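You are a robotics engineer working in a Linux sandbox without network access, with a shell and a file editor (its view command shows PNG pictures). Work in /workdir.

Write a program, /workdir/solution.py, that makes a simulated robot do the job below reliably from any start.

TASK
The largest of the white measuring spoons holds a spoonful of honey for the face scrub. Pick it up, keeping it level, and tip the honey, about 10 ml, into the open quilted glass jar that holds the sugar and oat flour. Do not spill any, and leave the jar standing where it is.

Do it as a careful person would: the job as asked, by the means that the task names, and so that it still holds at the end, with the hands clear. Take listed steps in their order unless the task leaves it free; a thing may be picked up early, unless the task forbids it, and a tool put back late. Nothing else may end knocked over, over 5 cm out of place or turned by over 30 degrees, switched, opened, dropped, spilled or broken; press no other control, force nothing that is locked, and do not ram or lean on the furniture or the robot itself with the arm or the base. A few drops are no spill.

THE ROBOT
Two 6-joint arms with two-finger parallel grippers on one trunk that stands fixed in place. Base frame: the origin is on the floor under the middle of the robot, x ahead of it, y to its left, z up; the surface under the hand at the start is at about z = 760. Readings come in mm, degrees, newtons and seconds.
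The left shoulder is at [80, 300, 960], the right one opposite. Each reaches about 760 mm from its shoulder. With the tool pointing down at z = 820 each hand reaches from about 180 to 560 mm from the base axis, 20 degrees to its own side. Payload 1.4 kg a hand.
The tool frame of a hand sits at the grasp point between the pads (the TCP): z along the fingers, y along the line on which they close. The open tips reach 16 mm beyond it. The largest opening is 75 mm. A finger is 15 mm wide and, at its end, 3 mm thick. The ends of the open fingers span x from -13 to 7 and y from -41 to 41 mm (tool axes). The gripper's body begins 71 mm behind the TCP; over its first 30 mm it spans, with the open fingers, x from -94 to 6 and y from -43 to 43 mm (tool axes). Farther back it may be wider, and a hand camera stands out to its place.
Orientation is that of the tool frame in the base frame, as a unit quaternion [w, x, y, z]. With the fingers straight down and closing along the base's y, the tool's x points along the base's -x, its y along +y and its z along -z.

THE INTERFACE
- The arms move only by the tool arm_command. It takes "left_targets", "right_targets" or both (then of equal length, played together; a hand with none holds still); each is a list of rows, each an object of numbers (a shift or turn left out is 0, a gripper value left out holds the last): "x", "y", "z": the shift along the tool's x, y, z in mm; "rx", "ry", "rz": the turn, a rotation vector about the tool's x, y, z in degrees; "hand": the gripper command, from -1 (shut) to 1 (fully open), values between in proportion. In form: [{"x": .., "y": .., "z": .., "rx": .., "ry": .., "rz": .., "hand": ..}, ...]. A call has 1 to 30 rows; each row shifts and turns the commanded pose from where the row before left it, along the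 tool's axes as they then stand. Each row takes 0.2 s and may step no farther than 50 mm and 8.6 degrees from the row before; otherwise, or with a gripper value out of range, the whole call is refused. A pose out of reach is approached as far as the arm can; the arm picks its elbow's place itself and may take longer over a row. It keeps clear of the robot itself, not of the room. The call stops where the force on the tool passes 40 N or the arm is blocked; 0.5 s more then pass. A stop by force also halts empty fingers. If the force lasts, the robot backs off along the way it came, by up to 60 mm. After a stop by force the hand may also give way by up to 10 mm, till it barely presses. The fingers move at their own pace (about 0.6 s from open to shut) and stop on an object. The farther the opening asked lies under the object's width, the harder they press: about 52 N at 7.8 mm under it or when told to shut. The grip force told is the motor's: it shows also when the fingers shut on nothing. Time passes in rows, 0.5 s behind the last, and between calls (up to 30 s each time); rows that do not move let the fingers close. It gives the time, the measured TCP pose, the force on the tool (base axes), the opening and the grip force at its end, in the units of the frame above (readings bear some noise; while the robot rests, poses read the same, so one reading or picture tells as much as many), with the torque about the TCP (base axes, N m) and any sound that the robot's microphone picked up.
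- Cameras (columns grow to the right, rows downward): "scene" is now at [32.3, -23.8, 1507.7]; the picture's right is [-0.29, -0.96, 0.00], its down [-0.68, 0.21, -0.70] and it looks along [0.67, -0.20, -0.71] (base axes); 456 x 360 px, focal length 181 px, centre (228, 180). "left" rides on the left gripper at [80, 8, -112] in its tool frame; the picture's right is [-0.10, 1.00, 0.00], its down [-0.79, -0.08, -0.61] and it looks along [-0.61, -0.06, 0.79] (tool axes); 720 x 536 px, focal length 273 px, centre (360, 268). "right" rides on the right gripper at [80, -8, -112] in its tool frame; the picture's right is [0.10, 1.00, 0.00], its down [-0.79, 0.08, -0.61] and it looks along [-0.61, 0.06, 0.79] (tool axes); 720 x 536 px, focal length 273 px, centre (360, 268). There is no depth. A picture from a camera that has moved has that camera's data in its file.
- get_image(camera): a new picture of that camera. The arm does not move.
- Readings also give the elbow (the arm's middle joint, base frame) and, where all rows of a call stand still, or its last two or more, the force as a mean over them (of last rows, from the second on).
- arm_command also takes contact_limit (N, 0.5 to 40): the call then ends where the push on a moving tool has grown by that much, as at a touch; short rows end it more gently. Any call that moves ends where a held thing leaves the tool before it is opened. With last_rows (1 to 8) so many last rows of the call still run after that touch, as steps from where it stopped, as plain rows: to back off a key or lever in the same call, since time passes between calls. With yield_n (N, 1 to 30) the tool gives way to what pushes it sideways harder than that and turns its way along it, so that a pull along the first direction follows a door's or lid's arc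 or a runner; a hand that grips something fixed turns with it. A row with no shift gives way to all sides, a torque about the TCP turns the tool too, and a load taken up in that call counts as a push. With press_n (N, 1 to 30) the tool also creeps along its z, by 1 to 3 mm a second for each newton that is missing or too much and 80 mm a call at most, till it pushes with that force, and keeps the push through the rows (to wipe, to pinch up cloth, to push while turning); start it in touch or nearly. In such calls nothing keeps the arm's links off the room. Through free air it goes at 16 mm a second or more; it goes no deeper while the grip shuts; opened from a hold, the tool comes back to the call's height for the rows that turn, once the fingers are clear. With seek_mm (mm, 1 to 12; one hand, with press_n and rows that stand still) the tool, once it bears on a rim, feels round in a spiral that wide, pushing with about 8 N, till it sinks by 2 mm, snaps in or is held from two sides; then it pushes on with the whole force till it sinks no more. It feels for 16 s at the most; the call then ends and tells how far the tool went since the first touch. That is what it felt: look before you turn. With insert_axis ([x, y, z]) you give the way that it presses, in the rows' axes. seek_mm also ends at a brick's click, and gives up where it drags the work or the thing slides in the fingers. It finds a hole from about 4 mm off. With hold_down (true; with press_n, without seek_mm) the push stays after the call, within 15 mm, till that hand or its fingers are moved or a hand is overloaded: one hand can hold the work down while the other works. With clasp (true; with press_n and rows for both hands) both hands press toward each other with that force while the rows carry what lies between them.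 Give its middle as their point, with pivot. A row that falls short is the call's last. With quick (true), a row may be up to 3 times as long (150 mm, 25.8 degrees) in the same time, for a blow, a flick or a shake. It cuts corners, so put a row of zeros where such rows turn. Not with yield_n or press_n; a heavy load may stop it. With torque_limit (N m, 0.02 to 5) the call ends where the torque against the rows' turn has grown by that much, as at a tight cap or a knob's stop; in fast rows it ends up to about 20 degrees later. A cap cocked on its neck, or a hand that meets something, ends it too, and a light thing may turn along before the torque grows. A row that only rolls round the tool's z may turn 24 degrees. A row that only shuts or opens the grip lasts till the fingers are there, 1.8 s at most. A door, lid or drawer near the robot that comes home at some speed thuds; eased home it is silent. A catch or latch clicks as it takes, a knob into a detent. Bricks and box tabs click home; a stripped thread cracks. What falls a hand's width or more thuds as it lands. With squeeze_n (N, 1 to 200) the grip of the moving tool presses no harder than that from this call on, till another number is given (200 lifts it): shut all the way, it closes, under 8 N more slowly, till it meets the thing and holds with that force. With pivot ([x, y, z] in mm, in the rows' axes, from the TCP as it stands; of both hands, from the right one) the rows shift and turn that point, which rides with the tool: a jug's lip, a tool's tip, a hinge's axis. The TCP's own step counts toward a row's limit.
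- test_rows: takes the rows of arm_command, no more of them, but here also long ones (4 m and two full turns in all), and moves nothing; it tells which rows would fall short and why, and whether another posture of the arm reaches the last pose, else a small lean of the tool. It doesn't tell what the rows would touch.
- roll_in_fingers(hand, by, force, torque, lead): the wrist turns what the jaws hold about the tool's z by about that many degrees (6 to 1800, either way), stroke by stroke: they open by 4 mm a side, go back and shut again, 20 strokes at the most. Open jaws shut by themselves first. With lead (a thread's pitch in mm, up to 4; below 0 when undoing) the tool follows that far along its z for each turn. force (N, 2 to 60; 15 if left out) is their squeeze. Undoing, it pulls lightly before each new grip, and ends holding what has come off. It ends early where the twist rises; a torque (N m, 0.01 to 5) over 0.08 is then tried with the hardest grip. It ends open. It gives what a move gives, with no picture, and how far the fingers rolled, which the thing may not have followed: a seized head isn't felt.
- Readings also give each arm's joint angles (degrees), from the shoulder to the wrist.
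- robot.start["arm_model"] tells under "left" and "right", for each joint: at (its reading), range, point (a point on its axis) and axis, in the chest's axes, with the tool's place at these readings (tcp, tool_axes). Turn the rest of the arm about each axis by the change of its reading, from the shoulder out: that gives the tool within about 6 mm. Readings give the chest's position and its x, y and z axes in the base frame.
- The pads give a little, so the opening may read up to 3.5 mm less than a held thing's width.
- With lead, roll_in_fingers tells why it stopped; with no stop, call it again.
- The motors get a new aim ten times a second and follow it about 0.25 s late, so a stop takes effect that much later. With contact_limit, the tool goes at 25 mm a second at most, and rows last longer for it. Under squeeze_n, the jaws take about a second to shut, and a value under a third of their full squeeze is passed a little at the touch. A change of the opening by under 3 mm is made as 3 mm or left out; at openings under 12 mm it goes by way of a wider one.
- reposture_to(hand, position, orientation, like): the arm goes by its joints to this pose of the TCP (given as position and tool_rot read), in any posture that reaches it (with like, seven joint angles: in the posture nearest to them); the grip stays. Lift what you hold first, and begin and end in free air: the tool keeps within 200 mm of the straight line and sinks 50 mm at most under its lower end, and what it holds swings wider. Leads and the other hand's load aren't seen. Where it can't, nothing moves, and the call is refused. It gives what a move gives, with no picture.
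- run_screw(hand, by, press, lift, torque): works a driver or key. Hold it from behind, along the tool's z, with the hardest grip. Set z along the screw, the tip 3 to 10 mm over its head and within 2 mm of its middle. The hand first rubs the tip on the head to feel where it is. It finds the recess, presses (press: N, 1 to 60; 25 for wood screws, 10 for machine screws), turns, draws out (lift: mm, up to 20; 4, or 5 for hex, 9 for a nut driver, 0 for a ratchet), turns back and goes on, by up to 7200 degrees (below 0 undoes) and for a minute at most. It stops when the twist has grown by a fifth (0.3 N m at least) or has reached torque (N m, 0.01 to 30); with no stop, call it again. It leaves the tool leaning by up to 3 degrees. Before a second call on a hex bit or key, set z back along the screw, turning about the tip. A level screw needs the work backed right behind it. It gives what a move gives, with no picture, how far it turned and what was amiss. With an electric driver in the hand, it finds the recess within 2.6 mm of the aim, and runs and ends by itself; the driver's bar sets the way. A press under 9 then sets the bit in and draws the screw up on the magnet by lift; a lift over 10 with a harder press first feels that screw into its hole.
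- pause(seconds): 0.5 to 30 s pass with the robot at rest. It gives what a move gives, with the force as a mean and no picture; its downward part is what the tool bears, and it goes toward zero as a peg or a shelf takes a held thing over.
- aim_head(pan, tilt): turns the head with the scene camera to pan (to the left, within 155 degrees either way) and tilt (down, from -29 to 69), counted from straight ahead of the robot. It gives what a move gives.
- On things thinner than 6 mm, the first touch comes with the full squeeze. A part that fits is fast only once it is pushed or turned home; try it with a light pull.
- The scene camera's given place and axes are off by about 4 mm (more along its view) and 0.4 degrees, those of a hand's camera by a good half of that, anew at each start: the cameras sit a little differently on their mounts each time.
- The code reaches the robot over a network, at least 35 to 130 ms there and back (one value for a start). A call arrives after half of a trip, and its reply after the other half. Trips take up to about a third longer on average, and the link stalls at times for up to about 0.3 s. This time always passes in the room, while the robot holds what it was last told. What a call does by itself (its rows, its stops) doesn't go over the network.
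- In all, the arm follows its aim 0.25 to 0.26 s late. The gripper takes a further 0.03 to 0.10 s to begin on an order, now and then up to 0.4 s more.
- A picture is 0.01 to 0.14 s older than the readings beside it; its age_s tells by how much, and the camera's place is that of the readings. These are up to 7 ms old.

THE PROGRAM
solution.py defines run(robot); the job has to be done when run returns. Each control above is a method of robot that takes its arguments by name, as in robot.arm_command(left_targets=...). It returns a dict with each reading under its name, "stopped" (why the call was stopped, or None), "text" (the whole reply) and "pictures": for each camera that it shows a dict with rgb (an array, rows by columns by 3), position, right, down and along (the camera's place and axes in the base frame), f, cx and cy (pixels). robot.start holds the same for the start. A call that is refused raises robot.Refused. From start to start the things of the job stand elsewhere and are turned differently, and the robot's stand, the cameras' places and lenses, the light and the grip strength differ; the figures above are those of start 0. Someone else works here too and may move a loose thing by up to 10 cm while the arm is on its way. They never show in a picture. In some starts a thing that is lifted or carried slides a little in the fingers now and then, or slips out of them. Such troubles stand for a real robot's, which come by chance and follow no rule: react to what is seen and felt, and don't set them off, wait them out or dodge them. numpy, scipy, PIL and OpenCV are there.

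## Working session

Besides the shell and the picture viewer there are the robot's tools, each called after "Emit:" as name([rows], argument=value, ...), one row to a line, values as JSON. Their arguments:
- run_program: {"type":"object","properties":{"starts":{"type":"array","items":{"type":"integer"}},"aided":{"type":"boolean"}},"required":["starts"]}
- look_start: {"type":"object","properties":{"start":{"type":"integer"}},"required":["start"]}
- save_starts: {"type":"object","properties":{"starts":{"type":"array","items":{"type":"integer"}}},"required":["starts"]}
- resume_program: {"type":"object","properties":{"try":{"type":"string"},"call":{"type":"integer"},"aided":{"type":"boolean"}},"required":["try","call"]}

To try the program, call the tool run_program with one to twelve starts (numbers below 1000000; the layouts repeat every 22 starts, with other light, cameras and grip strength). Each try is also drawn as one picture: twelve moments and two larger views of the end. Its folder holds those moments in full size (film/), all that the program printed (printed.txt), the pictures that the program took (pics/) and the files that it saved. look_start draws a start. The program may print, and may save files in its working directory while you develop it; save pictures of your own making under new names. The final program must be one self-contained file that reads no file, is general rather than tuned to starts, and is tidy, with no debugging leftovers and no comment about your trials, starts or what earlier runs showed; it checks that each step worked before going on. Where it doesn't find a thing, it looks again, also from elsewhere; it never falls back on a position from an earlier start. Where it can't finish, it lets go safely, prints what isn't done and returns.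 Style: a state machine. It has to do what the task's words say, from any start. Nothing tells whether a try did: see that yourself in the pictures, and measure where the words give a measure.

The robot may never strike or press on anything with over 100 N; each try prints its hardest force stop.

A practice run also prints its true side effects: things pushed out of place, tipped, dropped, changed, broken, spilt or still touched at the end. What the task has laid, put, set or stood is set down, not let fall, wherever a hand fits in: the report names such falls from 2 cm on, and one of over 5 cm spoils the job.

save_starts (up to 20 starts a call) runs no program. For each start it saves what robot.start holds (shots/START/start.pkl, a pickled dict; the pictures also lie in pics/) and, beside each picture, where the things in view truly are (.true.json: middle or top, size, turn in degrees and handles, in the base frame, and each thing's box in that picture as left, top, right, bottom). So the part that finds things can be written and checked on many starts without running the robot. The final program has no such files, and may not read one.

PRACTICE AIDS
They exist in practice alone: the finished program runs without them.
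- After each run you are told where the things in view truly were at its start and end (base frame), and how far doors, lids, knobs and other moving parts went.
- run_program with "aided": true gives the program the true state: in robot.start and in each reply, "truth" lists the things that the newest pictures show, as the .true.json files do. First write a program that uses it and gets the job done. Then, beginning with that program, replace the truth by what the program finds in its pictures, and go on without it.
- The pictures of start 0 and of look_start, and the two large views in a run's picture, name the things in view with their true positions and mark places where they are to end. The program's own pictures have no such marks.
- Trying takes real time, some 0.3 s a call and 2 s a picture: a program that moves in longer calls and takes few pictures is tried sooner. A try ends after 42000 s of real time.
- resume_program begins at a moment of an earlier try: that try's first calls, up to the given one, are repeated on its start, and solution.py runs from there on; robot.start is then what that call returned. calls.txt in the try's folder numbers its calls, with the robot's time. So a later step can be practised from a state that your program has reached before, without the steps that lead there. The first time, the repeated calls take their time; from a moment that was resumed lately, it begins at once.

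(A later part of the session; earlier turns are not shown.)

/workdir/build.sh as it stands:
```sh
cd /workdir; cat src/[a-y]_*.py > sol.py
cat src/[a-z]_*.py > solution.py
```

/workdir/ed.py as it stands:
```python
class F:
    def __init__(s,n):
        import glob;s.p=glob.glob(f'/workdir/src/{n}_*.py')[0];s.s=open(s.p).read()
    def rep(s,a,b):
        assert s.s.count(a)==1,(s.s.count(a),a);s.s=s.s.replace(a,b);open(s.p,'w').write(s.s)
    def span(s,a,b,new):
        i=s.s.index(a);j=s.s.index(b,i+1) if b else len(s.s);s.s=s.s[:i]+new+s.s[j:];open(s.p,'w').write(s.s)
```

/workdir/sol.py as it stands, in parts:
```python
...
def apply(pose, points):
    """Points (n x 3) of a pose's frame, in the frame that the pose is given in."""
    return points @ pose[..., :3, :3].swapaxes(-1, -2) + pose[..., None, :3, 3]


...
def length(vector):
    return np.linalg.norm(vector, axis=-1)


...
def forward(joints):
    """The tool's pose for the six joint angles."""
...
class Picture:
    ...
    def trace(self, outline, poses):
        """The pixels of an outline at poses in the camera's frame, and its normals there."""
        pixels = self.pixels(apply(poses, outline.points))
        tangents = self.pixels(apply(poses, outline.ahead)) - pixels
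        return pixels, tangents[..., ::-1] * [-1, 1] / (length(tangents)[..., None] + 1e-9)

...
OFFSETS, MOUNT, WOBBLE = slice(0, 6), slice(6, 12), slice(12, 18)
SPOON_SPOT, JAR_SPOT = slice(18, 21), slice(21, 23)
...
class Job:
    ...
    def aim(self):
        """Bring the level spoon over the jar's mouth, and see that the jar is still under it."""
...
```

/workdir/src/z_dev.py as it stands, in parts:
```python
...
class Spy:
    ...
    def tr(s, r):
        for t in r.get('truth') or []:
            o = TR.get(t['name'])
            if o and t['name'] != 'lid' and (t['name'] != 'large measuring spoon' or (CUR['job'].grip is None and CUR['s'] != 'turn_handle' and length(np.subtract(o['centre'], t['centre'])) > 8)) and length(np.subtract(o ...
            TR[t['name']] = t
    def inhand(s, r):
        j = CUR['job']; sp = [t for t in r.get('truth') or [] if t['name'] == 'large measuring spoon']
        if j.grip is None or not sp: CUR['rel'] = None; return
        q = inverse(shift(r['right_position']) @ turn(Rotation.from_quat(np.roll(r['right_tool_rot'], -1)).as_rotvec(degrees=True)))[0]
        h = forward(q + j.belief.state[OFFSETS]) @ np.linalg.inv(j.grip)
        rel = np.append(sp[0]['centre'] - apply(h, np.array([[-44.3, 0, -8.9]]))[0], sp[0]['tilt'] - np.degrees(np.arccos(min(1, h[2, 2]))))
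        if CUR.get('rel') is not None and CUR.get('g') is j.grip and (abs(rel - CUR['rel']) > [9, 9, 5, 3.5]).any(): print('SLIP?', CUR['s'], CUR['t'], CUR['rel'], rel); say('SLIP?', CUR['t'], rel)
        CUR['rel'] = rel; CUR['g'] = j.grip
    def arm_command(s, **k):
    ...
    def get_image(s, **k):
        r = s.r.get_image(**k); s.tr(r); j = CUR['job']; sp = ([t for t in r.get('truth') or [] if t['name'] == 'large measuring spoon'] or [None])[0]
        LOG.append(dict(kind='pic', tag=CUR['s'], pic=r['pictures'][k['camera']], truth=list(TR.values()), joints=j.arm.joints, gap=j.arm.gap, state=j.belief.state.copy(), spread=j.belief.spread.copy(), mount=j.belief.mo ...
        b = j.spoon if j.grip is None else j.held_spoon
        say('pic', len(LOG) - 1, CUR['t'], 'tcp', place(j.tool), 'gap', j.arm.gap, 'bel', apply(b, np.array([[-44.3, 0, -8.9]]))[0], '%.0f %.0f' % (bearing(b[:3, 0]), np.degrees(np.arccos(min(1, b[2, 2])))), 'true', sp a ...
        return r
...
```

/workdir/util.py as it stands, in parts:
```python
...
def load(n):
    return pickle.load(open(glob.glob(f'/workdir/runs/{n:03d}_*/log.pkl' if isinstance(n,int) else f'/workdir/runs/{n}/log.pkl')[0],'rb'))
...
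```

Emit:
run_program(starts=[2203,2218,3301,3304,3305,3306,3311,3316,3320], aided=true)

```text
start 2203: the program ran to its end; ended at 227 s after 90 calls; force stops 0; side effects: none; picture: runs/017_start2203/film.png
truly, at the start (base frame, mm): large measuring spoon middle [635.0, -71.0, 769.0], turned -155.0 degrees; quilted glass jar middle [511.0, 1.0, 811.0], turned -90.0 degrees; vanilla cap middle [460.0, 295.0, 858.0], turned -78.0 degrees; vanilla extract bottle middle [460.0, 295.0, 811.0], turned -78.0 degrees; lid middle [535.0, 365.0, 834.0], turned -80.0 degrees; mixing spatula middle [470.0, -225.0, 762.0], turned -12.0 degrees; small measuring spoon middle [491.0, -349.0, 765.0], turned -2.0 degrees; medium measuring spoon middle [509.0, -300.0, 766.0], turned 7.0 degrees; metal screw band middle [485.0, 199.0, 768.0], turned -60.0 degrees; lid middle [500.0, 435.0, 834.0], turned -105.0 degrees; lavender oil bottle middle [535.0, 365.0, 800.0], turned -80.0 degrees; flat metal lid middle [485.0, 198.0, 761.0], turned -76.0 degrees; tea tree oil bottle middle [500.0, 435.0, 800.0], turned -105.0 degrees; honey bottle middle [516.0, 91.0, 788.0], turned -66.0 degrees; kitchen scale middle [475.0, -525.0, 769.0], turned -90.0 degrees; gift jar lid middle [455.0, 550.0, 811.0], turned -90.0 degrees
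truly, at the end (base frame, mm): large measuring spoon middle [345.0, -155.0, 769.0], turned 101.0 degrees; quilted glass jar middle [511.0, 1.0, 811.0], turned -90.0 degrees; vanilla cap middle [460.0, 295.0, 858.0], turned -78.0 degrees; vanilla extract bottle middle [460.0, 295.0, 811.0], turned -78.0 degrees; lid middle [535.0, 365.0, 834.0], turned -80.0 degrees; lid middle [500.0, 435.0, 834.0], turned -105.0 degrees; metal screw band middle [485.0, 199.0, 768.0], turned -60.0 degrees; lavender oil bottle middle [535.0, 365.0, 800.0], turned -80.0 degrees; flat metal lid middle [485.0, 198.0, 761.0], turned -76.0 degrees; tea tree oil bottle middle [500.0, 435.0, 800.0], turned -105.0 degrees; mixing spatula middle [470.0, -225.0, 762.0], turned -12.0 degrees; honey bottle middle [516.0, 91.0, 788.0], turned -66.0 degrees; gift jar lid middle [455.0, 550.0, 811.0], turned -90.0 degrees; small gift jar middle [455.0, 550.0, 788.0], turned -90.0 degrees; honey cap middle [593.0, 125.0, 788.0], turned -66.0 degrees; honey flip lid middle [605.0, 130.0, 789.0], turned to 0.0 degrees (shut 0.0, open 165.0)
truly, parts that move: honey flip lid turns from 0 (shut) to 165 (open) degrees: 0 at the start, 0 to 0 on the way, 0 at the end
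Done: the honey is in the jar.
search survey choose fetch relocate choose pick lift sight_jar aim tip put_down inspect

start 2218: the program ran to its end; ended at 141 s after 58 calls; force stops 0; side effects: none; picture: runs/017_start2218/film.png
truly, at the start (base frame, mm): large measuring spoon middle [637.0, -134.0, 769.0], turned 12.0 degrees; quilted glass jar middle [432.0, -49.0, 811.0], turned 131.0 degrees; vanilla cap middle [510.0, 295.0, 858.0], turned -78.0 degrees; vanilla extract bottle middle [510.0, 295.0, 811.0], turned -78.0 degrees; mixing spatula middle [520.0, -225.0, 762.0], turned -12.0 degrees; small measuring spoon middle [541.0, -349.0, 765.0], turned -2.0 degrees; medium measuring spoon middle [559.0, -300.0, 766.0], turned 7.0 degrees; lid middle [585.0, 365.0, 834.0], turned -80.0 degrees; metal screw band middle [535.0, 199.0, 768.0], turned -60.0 degrees; flat metal lid middle [535.0, 198.0, 761.0], turned -76.0 degrees; lavender oil bottle middle [585.0, 365.0, 800.0], turned -80.0 degrees; tea tree oil bottle middle [550.0, 435.0, 800.0], turned -105.0 degrees; honey bottle middle [566.0, 91.0, 788.0], turned -66.0 degrees; kitchen scale middle [525.0, -525.0, 769.0], turned -90.0 degrees; gift jar lid middle [505.0, 550.0, 811.0], turned -90.0 degrees; small gift jar middle [505.0, 550.0, 788.0], turned -90.0 degrees
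truly, at the end (base frame, mm): large measuring spoon middle [637.0, -136.0, 769.0], turned 12.0 degrees; quilted glass jar middle [432.0, -49.0, 811.0], turned 131.0 degrees; vanilla cap middle [510.0, 295.0, 858.0], turned -78.0 degrees; vanilla extract bottle middle [510.0, 295.0, 811.0], turned -78.0 degrees; lid middle [585.0, 365.0, 834.0], turned -80.0 degrees; metal screw band middle [535.0, 199.0, 768.0], turned -60.0 degrees; flat metal lid middle [535.0, 198.0, 761.0], turned -76.0 degrees; lavender oil bottle middle [585.0, 365.0, 800.0], turned -80.0 degrees; tea tree oil bottle middle [550.0, 435.0, 800.0], turned -105.0 degrees; mixing spatula middle [520.0, -225.0, 762.0], turned -12.0 degrees; honey bottle middle [566.0, 91.0, 788.0], turned -66.0 degrees; gift jar lid middle [505.0, 550.0, 811.0], turned -90.0 degrees; small gift jar middle [505.0, 550.0, 788.0], turned -90.0 degrees; honey cap middle [643.0, 125.0, 788.0], turned -66.0 degrees; medium measuring spoon middle [559.0, -300.0, 766.0], turned 7.0 degrees; honey flip lid middle [655.0, 130.0, 789.0], turned to 0.0 degrees (shut 0.0, open 165.0)
truly, parts that move: honey flip lid turns from 0 (shut) to 165 (open) degrees: 0 at the start, 0 to 0 on the way, 0 at the end
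SLIP? sight_jar 61.9 [ 3.8 -4.1 -0.3  0.7] [ -2.2 -10.1   1.5   8.7]
Done: the honey is in the jar.
search survey choose pick lift sight_jar aim tip put_down inspect

start 3301: the program ran to its end; ended at 243 s after 94 calls; force stops 0; side effects: none; picture: runs/017_start3301/film.png
truly, at the start (base frame, mm): large measuring spoon middle [675.0, -145.0, 769.0], turned -133.0 degrees; quilted glass jar middle [561.0, -49.0, 811.0], turned -90.0 degrees; vanilla cap middle [510.0, 245.0, 858.0], turned -78.0 degrees; vanilla extract bottle middle [510.0, 245.0, 811.0], turned -78.0 degrees; mixing spatula middle [520.0, -275.0, 762.0], turned -12.0 degrees; lid middle [550.0, 385.0, 834.0], turned -105.0 degrees; lid middle [585.0, 315.0, 834.0], turned -80.0 degrees; tea tree oil bottle middle [550.0, 385.0, 800.0], turned -105.0 degrees; lavender oil bottle middle [585.0, 315.0, 800.0], turned -80.0 degrees; medium measuring spoon middle [559.0, -350.0, 766.0], turned 7.0 degrees; small measuring spoon middle [541.0, -399.0, 765.0], turned -2.0 degrees; metal screw band middle [535.0, 149.0, 768.0], turned -60.0 degrees; gift jar lid middle [505.0, 500.0, 811.0], turned -90.0 degrees; flat metal lid middle [535.0, 148.0, 761.0], turned -76.0 degrees; small gift jar middle [505.0, 500.0, 788.0], turned -90.0 degrees; honey bottle middle [566.0, 41.0, 788.0], turned -66.0 degrees
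truly, at the end (base frame, mm): large measuring spoon middle [437.0, -176.0, 769.0], turned 108.0 degrees; quilted glass jar middle [561.0, -49.0, 811.0], turned -90.0 degrees; vanilla cap middle [510.0, 245.0, 858.0], turned -78.0 degrees; vanilla extract bottle middle [510.0, 245.0, 811.0], turned -78.0 degrees; lid middle [550.0, 385.0, 834.0], turned -105.0 degrees; lid middle [585.0, 315.0, 834.0], turned -80.0 degrees; tea tree oil bottle middle [550.0, 385.0, 800.0], turned -105.0 degrees; lavender oil bottle middle [585.0, 315.0, 800.0], turned -80.0 degrees; metal screw band middle [535.0, 149.0, 768.0], turned -60.0 degrees; gift jar lid middle [505.0, 500.0, 811.0], turned -90.0 degrees; flat metal lid middle [535.0, 148.0, 761.0], turned -76.0 degrees; small gift jar middle [505.0, 500.0, 788.0], turned -90.0 degrees; mixing spatula middle [520.0, -275.0, 762.0], turned -12.0 degrees; honey bottle middle [566.0, 41.0, 788.0], turned -66.0 degrees; medium measuring spoon middle [559.0, -350.0, 766.0], turned 7.0 degrees; small measuring spoon middle [541.0, -399.0, 765.0], turned -2.0 degrees
truly, parts that move: honey flip lid turns from 0 (shut) to 165 (open) degrees: 0 at the start, 0 to 0 on the way, 0 at the end
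SLIP? fetch 68.8 [-6.5 10.7  1.5  0.4] [-3.7  0.5  2.9  0.8]
Done: the honey is in the jar.
search survey choose fetch relocate choose pick lift sight_jar aim sight_jar aim tip put_down inspect

start 3304: the program ran to its end; ended at 262 s after 106 calls; force stops 0; side effects: none; picture: runs/017_start3304/film.png
truly, at the start (base frame, mm): large measuring spoon middle [690.0, -70.0, 769.0], turned 126.0 degrees; quilted glass jar middle [513.0, -85.0, 811.0], turned 168.0 degrees; vanilla cap middle [510.0, 345.0, 858.0], turned -78.0 degrees; vanilla extract bottle middle [510.0, 345.0, 811.0], turned -78.0 degrees; metal screw band middle [535.0, 249.0, 768.0], turned -60.0 degrees; small measuring spoon middle [541.0, -299.0, 765.0], turned -2.0 degrees; flat metal lid middle [535.0, 248.0, 761.0], turned -76.0 degrees; medium measuring spoon middle [559.0, -250.0, 766.0], turned 7.0 degrees; mixing spatula middle [520.0, -175.0, 762.0], turned -12.0 degrees; honey bottle middle [566.0, 141.0, 788.0], turned -66.0 degrees; kitchen scale middle [525.0, -475.0, 769.0], turned -90.0 degrees; lid middle [550.0, 485.0, 834.0], turned -105.0 degrees; tea tree oil bottle middle [550.0, 485.0, 800.0], turned -105.0 degrees; kitchen scale tare button middle [439.0, -530.0, 779.0], slid to -0.0 (shut 0.0, open 2.0); honey cap middle [643.0, 175.0, 788.0], turned -66.0 degrees; honey flip lid middle [655.0, 180.0, 789.0], turned to 0.0 degrees (shut 0.0, open 165.0)
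truly, at the end (base frame, mm): large measuring spoon middle [351.0, -12.0, 769.0], turned 38.0 degrees; quilted glass jar middle [513.0, -85.0, 811.0], turned 168.0 degrees; vanilla cap middle [510.0, 345.0, 858.0], turned -78.0 degrees; vanilla extract bottle middle [510.0, 345.0, 811.0], turned -78.0 degrees; metal screw band middle [535.0, 249.0, 768.0], turned -60.0 degrees; flat metal lid middle [535.0, 248.0, 761.0], turned -76.0 degrees; lid middle [585.0, 415.0, 834.0], turned -80.0 degrees; lavender oil bottle middle [585.0, 415.0, 800.0], turned -80.0 degrees; honey bottle middle [566.0, 141.0, 788.0], turned -66.0 degrees; lid middle [550.0, 485.0, 834.0], turned -105.0 degrees; tea tree oil bottle middle [550.0, 485.0, 800.0], turned -105.0 degrees; honey cap middle [643.0, 175.0, 788.0], turned -66.0 degrees; mixing spatula middle [520.0, -175.0, 762.0], turned -12.0 degrees; honey flip lid middle [655.0, 180.0, 789.0], turned to 0.0 degrees (shut 0.0, open 165.0); gift jar lid middle [505.0, 600.0, 811.0], turned -90.0 degrees; small gift jar middle [505.0, 600.0, 788.0], turned -90.0 degrees
truly, parts that move: kitchen scale tare button slides from 0 (shut) to 2 (open) mm: -0 at the start, -0 to -0 on the way, -0 at the end; honey flip lid turns from 0 (shut) to 165 (open) degrees: 0 at the start, 0 to 0 on the way, 0 at the end
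Done: the honey is in the jar.
search survey choose turn_handle relocate choose fetch relocate choose pick lift sight_jar aim tip put_down inspect

start 3305: the program ran to its end; ended at 201 s after 84 calls; force stops 0; side effects: none; picture: runs/017_start3305/film.png
truly, at the start (base frame, mm): large measuring spoon middle [655.0, -138.0, 769.0], turned 99.0 degrees; quilted glass jar middle [455.0, -138.0, 811.0], turned 62.0 degrees; vanilla cap middle [510.0, 245.0, 858.0], turned -78.0 degrees; vanilla extract bottle middle [510.0, 245.0, 811.0], turned -78.0 degrees; mixing spatula middle [520.0, -275.0, 762.0], turned -12.0 degrees; tea tree oil bottle middle [550.0, 385.0, 800.0], turned -105.0 degrees; lavender oil bottle middle [585.0, 315.0, 800.0], turned -80.0 degrees; medium measuring spoon middle [559.0, -350.0, 766.0], turned 7.0 degrees; metal screw band middle [535.0, 149.0, 768.0], turned -60.0 degrees; flat metal lid middle [535.0, 148.0, 761.0], turned -76.0 degrees; gift jar lid middle [505.0, 500.0, 811.0], turned -90.0 degrees; small gift jar middle [505.0, 500.0, 788.0], turned -90.0 degrees; honey bottle middle [566.0, 41.0, 788.0], turned -66.0 degrees; kitchen scale middle [525.0, -575.0, 769.0], turned -90.0 degrees; brown sugar tub lid middle [735.0, 335.0, 832.0], turned -76.0 degrees; eucalyptus oil bottle middle [465.0, 625.0, 800.0], turned -70.0 degrees
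truly, at the end (base frame, mm): large measuring spoon middle [342.0, -394.0, 769.0], turned 54.0 degrees; quilted glass jar middle [455.0, -138.0, 811.0], turned 62.0 degrees; vanilla cap middle [510.0, 245.0, 858.0], turned -78.0 degrees; vanilla extract bottle middle [510.0, 245.0, 811.0], turned -78.0 degrees; tea tree oil bottle middle [550.0, 385.0, 800.0], turned -105.0 degrees; lavender oil bottle middle [585.0, 315.0, 800.0], turned -80.0 degrees; metal screw band middle [535.0, 149.0, 768.0], turned -60.0 degrees; gift jar lid middle [505.0, 500.0, 811.0], turned -90.0 degrees; flat metal lid middle [535.0, 148.0, 761.0], turned -76.0 degrees; small gift jar middle [505.0, 500.0, 788.0], turned -90.0 degrees; mixing spatula middle [520.0, -275.0, 762.0], turned -12.0 degrees; medium measuring spoon middle [559.0, -350.0, 766.0], turned 7.0 degrees; small measuring spoon middle [541.0, -399.0, 765.0], turned -2.0 degrees; honey bottle middle [566.0, 41.0, 788.0], turned -66.0 degrees; brown sugar tub lid middle [735.0, 335.0, 832.0], turned -76.0 degrees; eucalyptus oil bottle middle [465.0, 625.0, 800.0], turned -70.0 degrees
truly, parts that move: honey flip lid turns from 0 (shut) to 165 (open) degrees: 0 at the start, 0 to 0 on the way, 0 at the end; kitchen scale tare button slides from 0 (shut) to 2 (open) mm: -0 at the start, -0 to -0 on the way, -0 at the end
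SLIP? put_down 164.5 [ 15.4 -10.2  -0.3  -4.1] [16.3 -9.8  1.9  2.4]
Done: the honey is in the jar.
search survey choose fetch relocate choose pick lift sight_jar aim tip put_down inspect

start 3306: the program ran to its end; ended at 249 s after 101 calls; force stops 0; side effects: none; picture: runs/017_start3306/film.png
truly, at the start (base frame, mm): large measuring spoon middle [647.0, -7.0, 769.0], turned 137.0 degrees; quilted glass jar middle [511.0, 51.0, 811.0], turned -90.0 degrees; vanilla cap middle [460.0, 345.0, 858.0], turned -78.0 degrees; vanilla extract bottle middle [460.0, 345.0, 811.0], turned -78.0 degrees; small measuring spoon middle [491.0, -299.0, 765.0], turned -2.0 degrees; metal screw band middle [485.0, 249.0, 768.0], turned -60.0 degrees; flat metal lid middle [485.0, 248.0, 761.0], turned -76.0 degrees; medium measuring spoon middle [509.0, -250.0, 766.0], turned 7.0 degrees; mixing spatula middle [470.0, -175.0, 762.0], turned -12.0 degrees; honey bottle middle [516.0, 141.0, 788.0], turned -66.0 degrees; lid middle [500.0, 485.0, 834.0], turned -105.0 degrees; kitchen scale middle [475.0, -475.0, 769.0], turned -90.0 degrees; tea tree oil bottle middle [500.0, 485.0, 800.0], turned -105.0 degrees; kitchen scale tare button middle [389.0, -530.0, 779.0], slid to -0.0 (shut 0.0, open 2.0); honey cap middle [593.0, 175.0, 788.0], turned -66.0 degrees; gift jar lid middle [455.0, 600.0, 811.0], turned -90.0 degrees
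truly, at the end (base frame, mm): large measuring spoon middle [436.0, -95.0, 769.0], turned 18.0 degrees; quilted glass jar middle [511.0, 51.0, 811.0], turned -90.0 degrees; vanilla cap middle [460.0, 345.0, 858.0], turned -78.0 degrees; vanilla extract bottle middle [460.0, 345.0, 811.0], turned -78.0 degrees; metal screw band middle [485.0, 249.0, 768.0], turned -60.0 degrees; flat metal lid middle [485.0, 248.0, 761.0], turned -76.0 degrees; lid middle [535.0, 415.0, 834.0], turned -80.0 degrees; lavender oil bottle middle [535.0, 415.0, 800.0], turned -80.0 degrees; honey bottle middle [516.0, 141.0, 788.0], turned -66.0 degrees; lid middle [500.0, 485.0, 834.0], turned -105.0 degrees; tea tree oil bottle middle [500.0, 485.0, 800.0], turned -105.0 degrees; mixing spatula middle [470.0, -175.0, 762.0], turned -12.0 degrees; honey cap middle [593.0, 175.0, 788.0], turned -66.0 degrees; honey flip lid middle [605.0, 180.0, 789.0], turned to 0.0 degrees (shut 0.0, open 165.0); medium measuring spoon middle [509.0, -250.0, 766.0], turned 7.0 degrees; small measuring spoon middle [491.0, -299.0, 765.0], turned -2.0 degrees
truly, parts that move: kitchen scale tare button slides from 0 (shut) to 2 (open) mm: -0 at the start, -0 to -0 on the way, -0 at the end; honey flip lid turns from 0 (shut) to 165 (open) degrees: 0 at the start, 0 to 0 on the way, 0 at the end
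Done: the honey is in the jar.
search survey choose turn_handle relocate choose fetch relocate choose pick lift sight_jar aim tip put_down inspect

start 3311: the program ran to its end; ended at 234 s after 95 calls; force stops 0; side effects: none; picture: runs/017_start3311/film.png
truly, at the start (base frame, mm): large measuring spoon middle [657.0, -156.0, 769.0], turned -87.0 degrees; quilted glass jar middle [561.0, -49.0, 811.0], turned -90.0 degrees; vanilla cap middle [510.0, 245.0, 858.0], turned -78.0 degrees; vanilla extract bottle middle [510.0, 245.0, 811.0], turned -78.0 degrees; mixing spatula middle [520.0, -275.0, 762.0], turned -12.0 degrees; lavender oil bottle middle [585.0, 315.0, 800.0], turned -80.0 degrees; medium measuring spoon middle [559.0, -350.0, 766.0], turned 7.0 degrees; metal screw band middle [535.0, 149.0, 768.0], turned -60.0 degrees; flat metal lid middle [535.0, 148.0, 761.0], turned -76.0 degrees; gift jar lid middle [505.0, 500.0, 811.0], turned -90.0 degrees; small gift jar middle [505.0, 500.0, 788.0], turned -90.0 degrees; honey bottle middle [566.0, 41.0, 788.0], turned -66.0 degrees; kitchen scale middle [525.0, -575.0, 769.0], turned -90.0 degrees; brown sugar tub lid middle [735.0, 335.0, 832.0], turned -76.0 degrees; eucalyptus oil bottle middle [465.0, 625.0, 800.0], turned -70.0 degrees; brown sugar tub middle [735.0, 335.0, 798.0], turned -76.0 degrees
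truly, at the end (base frame, mm): large measuring spoon middle [339.0, -259.0, 769.0], turned -72.0 degrees; quilted glass jar middle [561.0, -49.0, 811.0], turned -90.0 degrees; vanilla cap middle [510.0, 245.0, 858.0], turned -78.0 degrees; vanilla extract bottle middle [510.0, 245.0, 811.0], turned -78.0 degrees; lavender oil bottle middle [585.0, 315.0, 800.0], turned -80.0 degrees; metal screw band middle [535.0, 149.0, 768.0], turned -60.0 degrees; flat metal lid middle [535.0, 148.0, 761.0], turned -76.0 degrees; gift jar lid middle [505.0, 500.0, 811.0], turned -90.0 degrees; mixing spatula middle [520.0, -275.0, 762.0], turned -12.0 degrees; small gift jar middle [505.0, 500.0, 788.0], turned -90.0 degrees; medium measuring spoon middle [559.0, -350.0, 766.0], turned 7.0 degrees; small measuring spoon middle [541.0, -399.0, 765.0], turned -2.0 degrees; honey bottle middle [566.0, 41.0, 788.0], turned -66.0 degrees; brown sugar tub lid middle [735.0, 335.0, 832.0], turned -76.0 degrees; honey cap middle [643.0, 75.0, 788.0], turned -66.0 degrees; eucalyptus oil bottle middle [465.0, 625.0, 800.0], turned -70.0 degrees
truly, parts that move: honey flip lid turns from 0 (shut) to 165 (open) degrees: 0 at the start, 0 to 0 on the way, 0 at the end
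MOVED survey 14.2 gift jar lid [505.0, 500.0, 811.0] [580.0, 615.0, 811.0]
MOVED survey 21.4 gift jar lid [580.0, 615.0, 811.0] [505.0, 500.0, 811.0]
MOVED fetch 58.4 large measuring spoon [657.0, -156.0, 769.0] [658.0, -155.0, 777.0]
MOVED fetch 59.4 large measuring spoon [658.0, -155.0, 777.0] [656.0, -156.0, 769.0]
MOVED relocate 90.8 gift jar lid [505.0, 500.0, 811.0] [580.0, 615.0, 811.0]
MOVED relocate 90.8 gift jar lid [580.0, 615.0, 811.0] [505.0, 500.0, 811.0]
MOVED tip 176.7 gift jar lid [505.0, 500.0, 811.0] [580.0, 615.0, 811.0]
MOVED tip 176.7 gift jar lid [580.0, 615.0, 811.0] [505.0, 500.0, 811.0]
Done: the honey is in the jar.
search survey choose fetch relocate choose pick lift sight_jar aim sight_jar aim tip put_down inspect

start 3316: the program ran to its end; ended at 215 s after 93 calls; force stops 0; side effects: none; picture: runs/017_start3316/film.png
truly, at the start (base frame, mm): large measuring spoon middle [745.0, -114.0, 769.0], turned -163.0 degrees; quilted glass jar middle [569.0, -41.0, 811.0], turned 22.0 degrees; vanilla extract bottle middle [560.0, 345.0, 811.0], turned -78.0 degrees; metal screw band middle [585.0, 249.0, 768.0], turned -60.0 degrees; small measuring spoon middle [591.0, -299.0, 765.0], turned -2.0 degrees; flat metal lid middle [585.0, 248.0, 761.0], turned -76.0 degrees; mixing spatula middle [570.0, -175.0, 762.0], turned -12.0 degrees; medium measuring spoon middle [609.0, -250.0, 766.0], turned 7.0 degrees; kitchen scale tare button middle [489.0, -530.0, 779.0], slid to -0.0 (shut 0.0, open 2.0); kitchen scale middle [575.0, -475.0, 769.0], turned -90.0 degrees; lid middle [600.0, 485.0, 834.0], turned -105.0 degrees; honey bottle middle [616.0, 141.0, 788.0], turned -66.0 degrees; tea tree oil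 bottle middle [600.0, 485.0, 800.0], turned -105.0 degrees; honey cap middle [693.0, 175.0, 788.0], turned -66.0 degrees; honey flip lid middle [705.0, 180.0, 789.0], turned to 0.0 degrees (shut 0.0, open 165.0); gift jar lid middle [555.0, 600.0, 811.0], turned -90.0 degrees
truly, at the end (base frame, mm): large measuring spoon middle [374.0, -241.0, 769.0], turned -66.0 degrees; quilted glass jar middle [569.0, -41.0, 811.0], turned 22.0 degrees; vanilla extract bottle middle [560.0, 345.0, 811.0], turned -78.0 degrees; metal screw band middle [585.0, 249.0, 768.0], turned -60.0 degrees; flat metal lid middle [585.0, 248.0, 761.0], turned -76.0 degrees; mixing spatula middle [570.0, -175.0, 762.0], turned -12.0 degrees; medium measuring spoon middle [609.0, -250.0, 766.0], turned 7.0 degrees; small measuring spoon middle [591.0, -299.0, 765.0], turned -2.0 degrees; lid middle [600.0, 485.0, 834.0], turned -105.0 degrees; honey bottle middle [616.0, 141.0, 788.0], turned -66.0 degrees; tea tree oil bottle middle [600.0, 485.0, 800.0], turned -105.0 degrees; honey cap middle [693.0, 175.0, 788.0], turned -66.0 degrees; honey flip lid middle [705.0, 180.0, 789.0], turned to 0.0 degrees (shut 0.0, open 165.0); gift jar lid middle [555.0, 600.0, 811.0], turned -90.0 degrees; small gift jar middle [555.0, 600.0, 788.0], turned -90.0 degrees; kitchen scale middle [575.0, -475.0, 769.0], turned -90.0 degrees
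truly, parts that move: kitchen scale tare button slides from 0 (shut) to 2 (open) mm: -0 at the start, -0 to -0 on the way, -0 at the end; honey flip lid turns from 0 (shut) to 165 (open) degrees: 0 at the start, 0 to 0 on the way, 0 at the end
Done: the honey is in the jar.
search survey choose fetch relocate choose pick lift sight_jar aim tip put_down inspect

start 3320: the program ran to its end; ended at 209 s after 87 calls; force stops 0; side effects: none; picture: runs/017_start3320/film.png
truly, at the start (base frame, mm): large measuring spoon middle [657.0, -65.0, 769.0], turned -122.0 degrees; quilted glass jar middle [438.0, -21.0, 811.0], turned -54.0 degrees; vanilla cap middle [460.0, 345.0, 858.0], turned -78.0 degrees; vanilla extract bottle middle [460.0, 345.0, 811.0], turned -78.0 degrees; metal screw band middle [485.0, 249.0, 768.0], turned -60.0 degrees; small measuring spoon middle [491.0, -299.0, 765.0], turned -2.0 degrees; flat metal lid middle [485.0, 248.0, 761.0], turned -76.0 degrees; medium measuring spoon middle [509.0, -250.0, 766.0], turned 7.0 degrees; mixing spatula middle [470.0, -175.0, 762.0], turned -12.0 degrees; honey bottle middle [516.0, 141.0, 788.0], turned -66.0 degrees; lid middle [500.0, 485.0, 834.0], turned -105.0 degrees; kitchen scale middle [475.0, -475.0, 769.0], turned -90.0 degrees; tea tree oil bottle middle [500.0, 485.0, 800.0], turned -105.0 degrees; honey cap middle [593.0, 175.0, 788.0], turned -66.0 degrees; kitchen scale tare button middle [389.0, -530.0, 779.0], slid to -0.0 (shut 0.0, open 2.0); honey flip lid middle [605.0, 180.0, 789.0], turned to 0.0 degrees (shut 0.0, open 165.0)
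truly, at the end (base frame, mm): large measuring spoon middle [305.0, -215.0, 769.0], turned -62.0 degrees; quilted glass jar middle [438.0, -21.0, 811.0], turned -54.0 degrees; vanilla cap middle [460.0, 345.0, 858.0], turned -78.0 degrees; vanilla extract bottle middle [460.0, 345.0, 811.0], turned -78.0 degrees; metal screw band middle [485.0, 249.0, 768.0], turned -60.0 degrees; flat metal lid middle [485.0, 248.0, 761.0], turned -76.0 degrees; lavender oil bottle middle [535.0, 415.0, 800.0], turned -80.0 degrees; honey bottle middle [516.0, 141.0, 788.0], turned -66.0 degrees; lid middle [500.0, 485.0, 834.0], turned -105.0 degrees; tea tree oil bottle middle [500.0, 485.0, 800.0], turned -105.0 degrees; mixing spatula middle [470.0, -175.0, 762.0], turned -12.0 degrees; honey cap middle [593.0, 175.0, 788.0], turned -66.0 degrees; honey flip lid middle [605.0, 180.0, 789.0], turned to 0.0 degrees (shut 0.0, open 165.0); medium measuring spoon middle [509.0, -250.0, 766.0], turned 7.0 degrees; small measuring spoon middle [491.0, -299.0, 765.0], turned -2.0 degrees; gift jar lid middle [455.0, 600.0, 811.0], turned -90.0 degrees
truly, parts that move: kitchen scale tare button slides from 0 (shut) to 2 (open) mm: -0 at the start, -0 to -0 on the way, -0 at the end; honey flip lid turns from 0 (shut) to 165 (open) degrees: 0 at the start, 0 to 0 on the way, 0 at the end
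Done: the honey is in the jar.
search survey choose fetch relocate choose pick lift sight_jar aim tip put_down inspect
```

```bash
cd /workdir && sed -i "s/t\['name'\] != 'lid'/not t['name'].endswith('lid')/" src/z_dev.py && grep -h '== choose' runs/017_start3311/trace.txt runs/017_start3305/trace.txt runs/017_start3304/trace.txt runs/017_start3306/trace.txt runs/015_start1112/trace.txt | grep -v '[0-9]$'; grep -A4 '== fetch' runs/017_start3311/trace.txt | tail -1;  cat > acc.py <<'EOF'
import sys,glob,pickle,re
from sol import *
np.set_printoptions(suppress=True,precision=0,linewidth=170)
def th(e,n): return [t for t in e['truth'] if t['name']==n][0]
for d in sorted(sum([glob.glob(f'runs/{a}*') for a in sys.argv[1:]],[])):
    L=pickle.load(open(d+'/log.pkl','rb'));out=d[5:]
    for e in [e for e in L if e['tag']=='aim'][-1:]+[e for e in L if e['tag']=='tip']:
        h=forward(e['joints']+e['state'][OFFSETS])@np.linalg.inv(e['grip']);s=th(e,'large measuring spoon');j=th(e,'quilted glass jar')
        err=np.array(s['centre'])-apply(h,np.array([[-44.3,0,-8.9]]))[0]
        err[:2]-=np.array(j['centre'][:2])-e['state'][JAR_SPOT]
        out+=" | %.0f z%.0f t%.0f"%(length(err[:2]),err[2],s['tilt']-np.degrees(np.arccos(min(1,h[2,2]))))
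    print(out,'foot',re.findall(r'== aim.*\n(?:SLIP.*\n)*pic.*T([\d.]+)',open(d+'/trace.txt').read()))
EOF
python acc.py 015 017
```

```text
== choose 36.2 (array([ 330. , -305. ,  777.8]), -73, 25, 'grip', 142)
== choose 25.3 (array([ 355. , -355. ,  777.8]), 54, 25, 'grip', -30)
== choose 25.5 None (np.int64(85), np.int64(-30))
== choose 87.5 (array([380. ,  20. , 777.8]), 40, 130.0, 'grip', -38)
== choose 26.8 None (np.int64(85), np.int64(-60))
== choose 74.8 (array([480. , -80. , 777.8]), 22, 10, 'grip', -38)
== choose 30.0 None (np.int64(72), np.int64(-45))
== choose 71.1 (array([355. , -80. , 777.8]), 50, 25, 'grip', -45)
pic 7 55.7 tcp [ 643.2 -206.4  778.7] gap 66.0 bel [ 646.3 -156.4  768.9] -88 0 true ([657.0, -156.0, 769.0], -87.0, 0) T0.64 (2.2) J0.05
015_start1102 | 3 z1 t-0 | 1 z0 t0 | 2 z-2 t-0 | 1 z-2 t-1 | 1 z-2 t-0 foot ['0.98']
015_start1112 | 3 z-0 t0 | 2 z-1 t-1 | 1 z-3 t-0 | 0 z-4 t-1 | 2 z-5 t0 foot ['0.97']
015_start2200 | 3 z-2 t5 | 2 z-2 t-1 | 1 z-1 t-0 | 3 z2 t-0 | 3 z2 t-1 foot ['0.90']
015_start2203 foot []
015_start2213 | 1 z-1 t1 | 2 z0 t-1 | 1 z-1 t-1 | 2 z-0 t-1 | 3 z-1 t-1 foot ['0.91']
015_start2214 | 2 z-3 t2 | 1 z-2 t1 | 1 z-3 t2 | 1 z-2 t1 | 1 z-1 t2 foot ['0.97']
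015_start2215 | 2 z-0 t1 | 1 z-1 t-1 | 1 z-1 t-1 | 0 z-2 t-1 | 1 z-2 t-1 foot ['0.94']
015_start2217 | 2 z-0 t1 | 2 z-1 t-1 | 1 z-1 t-1 | 1 z1 t-0 | 2 z-0 t-1 foot ['0.80']
015_start2218 foot []
015_start2219 | 3 z2 t-0 | 4 z-0 t0 | 4 z-3 t-0 | 2 z-4 t0 | 2 z-4 t1 foot ['0.90']
015_start2221 | 1 z1 t1 | 1 z1 t0 | 1 z0 t0 | 1 z-2 t0 | 1 z-4 t1 foot ['0.96']
017_start2203 | 2 z-1 t-0 | 1 z-1 t-0 | 2 z-0 t1 | 2 z-1 t2 | 1 z-2 t2 foot ['0.99']
017_start2218 | 10 z2 t9 | 4 z3 t-2 | 4 z-1 t-2 | 3 z-1 t1 | 3 z-1 t1 foot ['0.98']
017_start3301 | 2 z-1 t1 | 1 z-0 t0 | 2 z-1 t-0 | 2 z-1 t0 | 3 z-0 t0 foot ['0.60', '0.55']
017_start3304 | 2 z1 t0 | 1 z-0 t0 | 1 z-1 t-0 | 1 z-0 t-0 | 2 z0 t-0 foot ['0.97']
017_start3305 | 2 z0 t-0 | 1 z-0 t0 | 1 z-1 t-0 | 0 z-1 t-1 | 1 z-4 t-4 foot ['0.97']
017_start3306 | 2 z-0 t1 | 2 z-1 t0 | 2 z-1 t0 | 2 z-3 t0 | 3 z-1 t1 foot ['0.96']
017_start3311 | 2 z1 t-0 | 1 z0 t0 | 1 z-1 t0 | 2 z-4 t0 | 4 z-5 t0 foot ['0.66', '0.91']
017_start3316 | 7 z-1 t1 | 4 z-3 t-1 | 4 z-4 t-1 | 4 z-5 t-1 | 6 z-3 t-1 foot ['0.83']
017_start3320 | 3 z-2 t4 | 3 z0 t0 | 2 z2 t0 | 2 z3 t0 | 3 z4 t1 foot ['0.94']
```

```bash
cd /workdir && python - <<'EOF'
from ed import F
f=F('z')
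f.rep("        s.tr(r); s.inhand(r)\n","""        s.tr(r); s.inhand(r); tl = TR['large measuring spoon']['tilt']
        if tl > 6 and not CUR['job'].visits['tip']: print('TILT', CUR['s'], CUR['t'], tl, 'gap', r['right_finger_gap']); tag = CUR['s']; CUR['s'] = 'tilt'; s.get_image(camera='right'); CUR['s'] = tag
""")
EOF
sh build.sh
```

```text
(no output)
```

Emit:
run_program(starts=[3311,4411], aided=true)

```text
start 3311: the program ran to its end; ended at 189 s after 77 calls; force stops 0; side effects: none; picture: runs/018_start3311/film.png
truly, at the start (base frame, mm): large measuring spoon middle [657.0, -156.0, 769.0], turned -87.0 degrees; quilted glass jar middle [561.0, -49.0, 811.0], turned -90.0 degrees; vanilla cap middle [510.0, 245.0, 858.0], turned -78.0 degrees; vanilla extract bottle middle [510.0, 245.0, 811.0], turned -78.0 degrees; mixing spatula middle [520.0, -275.0, 762.0], turned -12.0 degrees; lavender oil bottle middle [585.0, 315.0, 800.0], turned -80.0 degrees; medium measuring spoon middle [559.0, -350.0, 766.0], turned 7.0 degrees; metal screw band middle [535.0, 149.0, 768.0], turned -60.0 degrees; flat metal lid middle [535.0, 148.0, 761.0], turned -76.0 degrees; gift jar lid middle [505.0, 500.0, 811.0], turned -90.0 degrees; small gift jar middle [505.0, 500.0, 788.0], turned -90.0 degrees; honey bottle middle [566.0, 41.0, 788.0], turned -66.0 degrees; kitchen scale middle [525.0, -575.0, 769.0], turned -90.0 degrees; brown sugar tub lid middle [735.0, 335.0, 832.0], turned -76.0 degrees; eucalyptus oil bottle middle [465.0, 625.0, 800.0], turned -70.0 degrees; brown sugar tub middle [735.0, 335.0, 798.0], turned -76.0 degrees
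truly, at the end (base frame, mm): large measuring spoon middle [611.0, -183.0, 769.0], turned -38.0 degrees; quilted glass jar middle [561.0, -49.0, 811.0], turned -90.0 degrees; vanilla cap middle [510.0, 245.0, 858.0], turned -78.0 degrees; vanilla extract bottle middle [510.0, 245.0, 811.0], turned -78.0 degrees; lid middle [585.0, 315.0, 834.0], turned -80.0 degrees; tea tree oil bottle middle [550.0, 385.0, 800.0], turned -105.0 degrees; lavender oil bottle middle [585.0, 315.0, 800.0], turned -80.0 degrees; metal screw band middle [535.0, 149.0, 768.0], turned -60.0 degrees; flat metal lid middle [535.0, 148.0, 761.0], turned -76.0 degrees; gift jar lid middle [505.0, 500.0, 811.0], turned -90.0 degrees; small gift jar middle [505.0, 500.0, 788.0], turned -90.0 degrees; honey bottle middle [566.0, 41.0, 788.0], turned -66.0 degrees; mixing spatula middle [520.0, -275.0, 762.0], turned -12.0 degrees; medium measuring spoon middle [559.0, -350.0, 766.0], turned 7.0 degrees; honey cap middle [643.0, 75.0, 788.0], turned -66.0 degrees; honey flip lid middle [655.0, 80.0, 789.0], turned to 0.0 degrees (shut 0.0, open 165.0)
truly, parts that move: honey flip lid turns from 0 (shut) to 165 (open) degrees: 0 at the start, 0 to 0 on the way, 0 at the end
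Done: the honey is in the jar.
search survey choose turn_handle relocate choose pick lift sight_jar aim tip put_down inspect

start 4411: the program ran to its end; ended at 184 s after 79 calls; force stops 0; side effects: none; picture: runs/018_start4411/film.png
truly, at the start (base frame, mm): large measuring spoon middle [657.0, -156.0, 769.0], turned -87.0 degrees; quilted glass jar middle [561.0, -49.0, 811.0], turned -90.0 degrees; vanilla cap middle [510.0, 245.0, 858.0], turned -78.0 degrees; vanilla extract bottle middle [510.0, 245.0, 811.0], turned -78.0 degrees; mixing spatula middle [520.0, -275.0, 762.0], turned -12.0 degrees; tea tree oil bottle middle [550.0, 385.0, 800.0], turned -105.0 degrees; lavender oil bottle middle [585.0, 315.0, 800.0], turned -80.0 degrees; medium measuring spoon middle [559.0, -350.0, 766.0], turned 7.0 degrees; small measuring spoon middle [541.0, -399.0, 765.0], turned -2.0 degrees; metal screw band middle [535.0, 149.0, 768.0], turned -60.0 degrees; flat metal lid middle [535.0, 148.0, 761.0], turned -76.0 degrees; gift jar lid middle [505.0, 500.0, 811.0], turned -90.0 degrees; small gift jar middle [505.0, 500.0, 788.0], turned -90.0 degrees; honey bottle middle [566.0, 41.0, 788.0], turned -66.0 degrees; kitchen scale middle [525.0, -575.0, 769.0], turned -90.0 degrees; brown sugar tub lid middle [735.0, 335.0, 832.0], turned -76.0 degrees
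truly, at the end (base frame, mm): large measuring spoon middle [598.0, -187.0, 769.0], turned -39.0 degrees; quilted glass jar middle [561.0, -49.0, 811.0], turned -90.0 degrees; vanilla cap middle [510.0, 245.0, 858.0], turned -78.0 degrees; vanilla extract bottle middle [510.0, 245.0, 811.0], turned -78.0 degrees; lid middle [550.0, 385.0, 834.0], turned -105.0 degrees; lid middle [585.0, 315.0, 834.0], turned -80.0 degrees; tea tree oil bottle middle [550.0, 385.0, 800.0], turned -105.0 degrees; lavender oil bottle middle [585.0, 315.0, 800.0], turned -80.0 degrees; metal screw band middle [535.0, 149.0, 768.0], turned -60.0 degrees; gift jar lid middle [505.0, 500.0, 811.0], turned -90.0 degrees; flat metal lid middle [535.0, 148.0, 761.0], turned -76.0 degrees; small gift jar middle [505.0, 500.0, 788.0], turned -90.0 degrees; honey bottle middle [566.0, 41.0, 788.0], turned -66.0 degrees; mixing spatula middle [520.0, -275.0, 762.0], turned -12.0 degrees; honey cap middle [643.0, 75.0, 788.0], turned -66.0 degrees; medium measuring spoon middle [559.0, -350.0, 766.0], turned 7.0 degrees
truly, parts that move: honey flip lid turns from 0 (shut) to 165 (open) degrees: 0 at the start, 0 to 0 on the way, 0 at the end
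Done: the honey is in the jar.
search survey choose turn_handle relocate choose pick lift sight_jar aim tip put_down inspect
```

```bash
cd /workdir && awk '$2>52 && $2<63' runs/017_start3311/calls.txt; cat > solution.py <<'EOF'
def run(robot):
    def show(r):
        print([(t['centre'], t['yaw'], t['tilt']) for t in r.get('truth') or [] if t['name'] == 'large measuring spoon'], r.get('right_finger_gap'), r.get('right_gripper_force'))
    show(robot.get_image(camera='right'))
    for sq in (7, 20):
        show(robot.arm_command(right_targets=[{'hand': -1}] * 2, squeeze_n=sq))
        show(robot.get_image(camera='right'))
EOF
```

```text
22 52.1 s arm_command
23 53.3 s arm_command
24 54.5 s arm_command
25 55.7 s arm_command
26 55.8 s get_image
27 58.4 s arm_command
28 59.4 s arm_command
29 62.2 s arm_command
```

Emit:
resume_program(try="017_start3311", call=26, aided=true)

```text
start 3311: the program ran to its end; ended at 60 s after 5 calls; force stops 0; side effects: none; picture: runs/019_start3311/film.png
truly, at the start (base frame, mm): large measuring spoon middle [657.0, -156.0, 769.0], turned -87.0 degrees; quilted glass jar middle [561.0, -49.0, 811.0], turned -90.0 degrees; vanilla cap middle [510.0, 245.0, 858.0], turned -78.0 degrees; vanilla extract bottle middle [510.0, 245.0, 811.0], turned -78.0 degrees; mixing spatula middle [520.0, -275.0, 762.0], turned -12.0 degrees; lavender oil bottle middle [585.0, 315.0, 800.0], turned -80.0 degrees; medium measuring spoon middle [559.0, -350.0, 766.0], turned 7.0 degrees; metal screw band middle [535.0, 149.0, 768.0], turned -60.0 degrees; flat metal lid middle [535.0, 148.0, 761.0], turned -76.0 degrees; gift jar lid middle [505.0, 500.0, 811.0], turned -90.0 degrees; small gift jar middle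 [505.0, 500.0, 788.0], turned -90.0 degrees; honey bottle middle [566.0, 41.0, 788.0], turned -66.0 degrees; kitchen scale middle [525.0, -575.0, 769.0], turned -90.0 degrees; brown sugar tub lid middle [735.0, 335.0, 832.0], turned -76.0 degrees; eucalyptus oil bottle middle [465.0, 625.0, 800.0], turned -70.0 degrees; brown sugar tub middle [735.0, 335.0, 798.0], turned -76.0 degrees
truly, at the end (base frame, mm): large measuring spoon middle [658.0, -155.0, 769.0], turned -87.0 degrees; quilted glass jar middle [561.0, -49.0, 811.0], turned -90.0 degrees; vanilla cap middle [510.0, 245.0, 858.0], turned -78.0 degrees; vanilla extract bottle middle [510.0, 245.0, 811.0], turned -78.0 degrees; mixing spatula middle [520.0, -275.0, 762.0], turned -12.0 degrees; ramekin middle [765.0, -330.0, 783.0], turned -90.0 degrees; medium measuring spoon middle [559.0, -350.0, 766.0], turned 7.0 degrees; lavender oil bottle middle [585.0, 315.0, 800.0], turned -80.0 degrees; metal screw band middle [535.0, 149.0, 768.0], turned -60.0 degrees; flat metal lid middle [535.0, 148.0, 761.0], turned -76.0 degrees; gift jar lid middle [505.0, 500.0, 811.0], turned -90.0 degrees; small gift jar middle [505.0, 500.0, 788.0], turned -90.0 degrees; dip dish middle [885.0, -320.0, 775.0], turned -90.0 degrees; honey bottle middle [566.0, 41.0, 788.0], turned -66.0 degrees; brown sugar tub lid middle [735.0, 335.0, 832.0], turned -76.0 degrees; eucalyptus oil bottle middle [465.0, 625.0, 800.0], turned -70.0 degrees
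[([657.0, -156.0, 769.0], -87.0, 0)] None None
[([658.0, -155.0, 774.0], -87.0, 1)] 46.8 6.3
[([658.0, -155.0, 774.0], -87.0, 1)] None None
[([658.0, -155.0, 769.0], -87.0, 0)] 46.5 18.3
[([658.0, -155.0, 769.0], -87.0, 0)] None None
```

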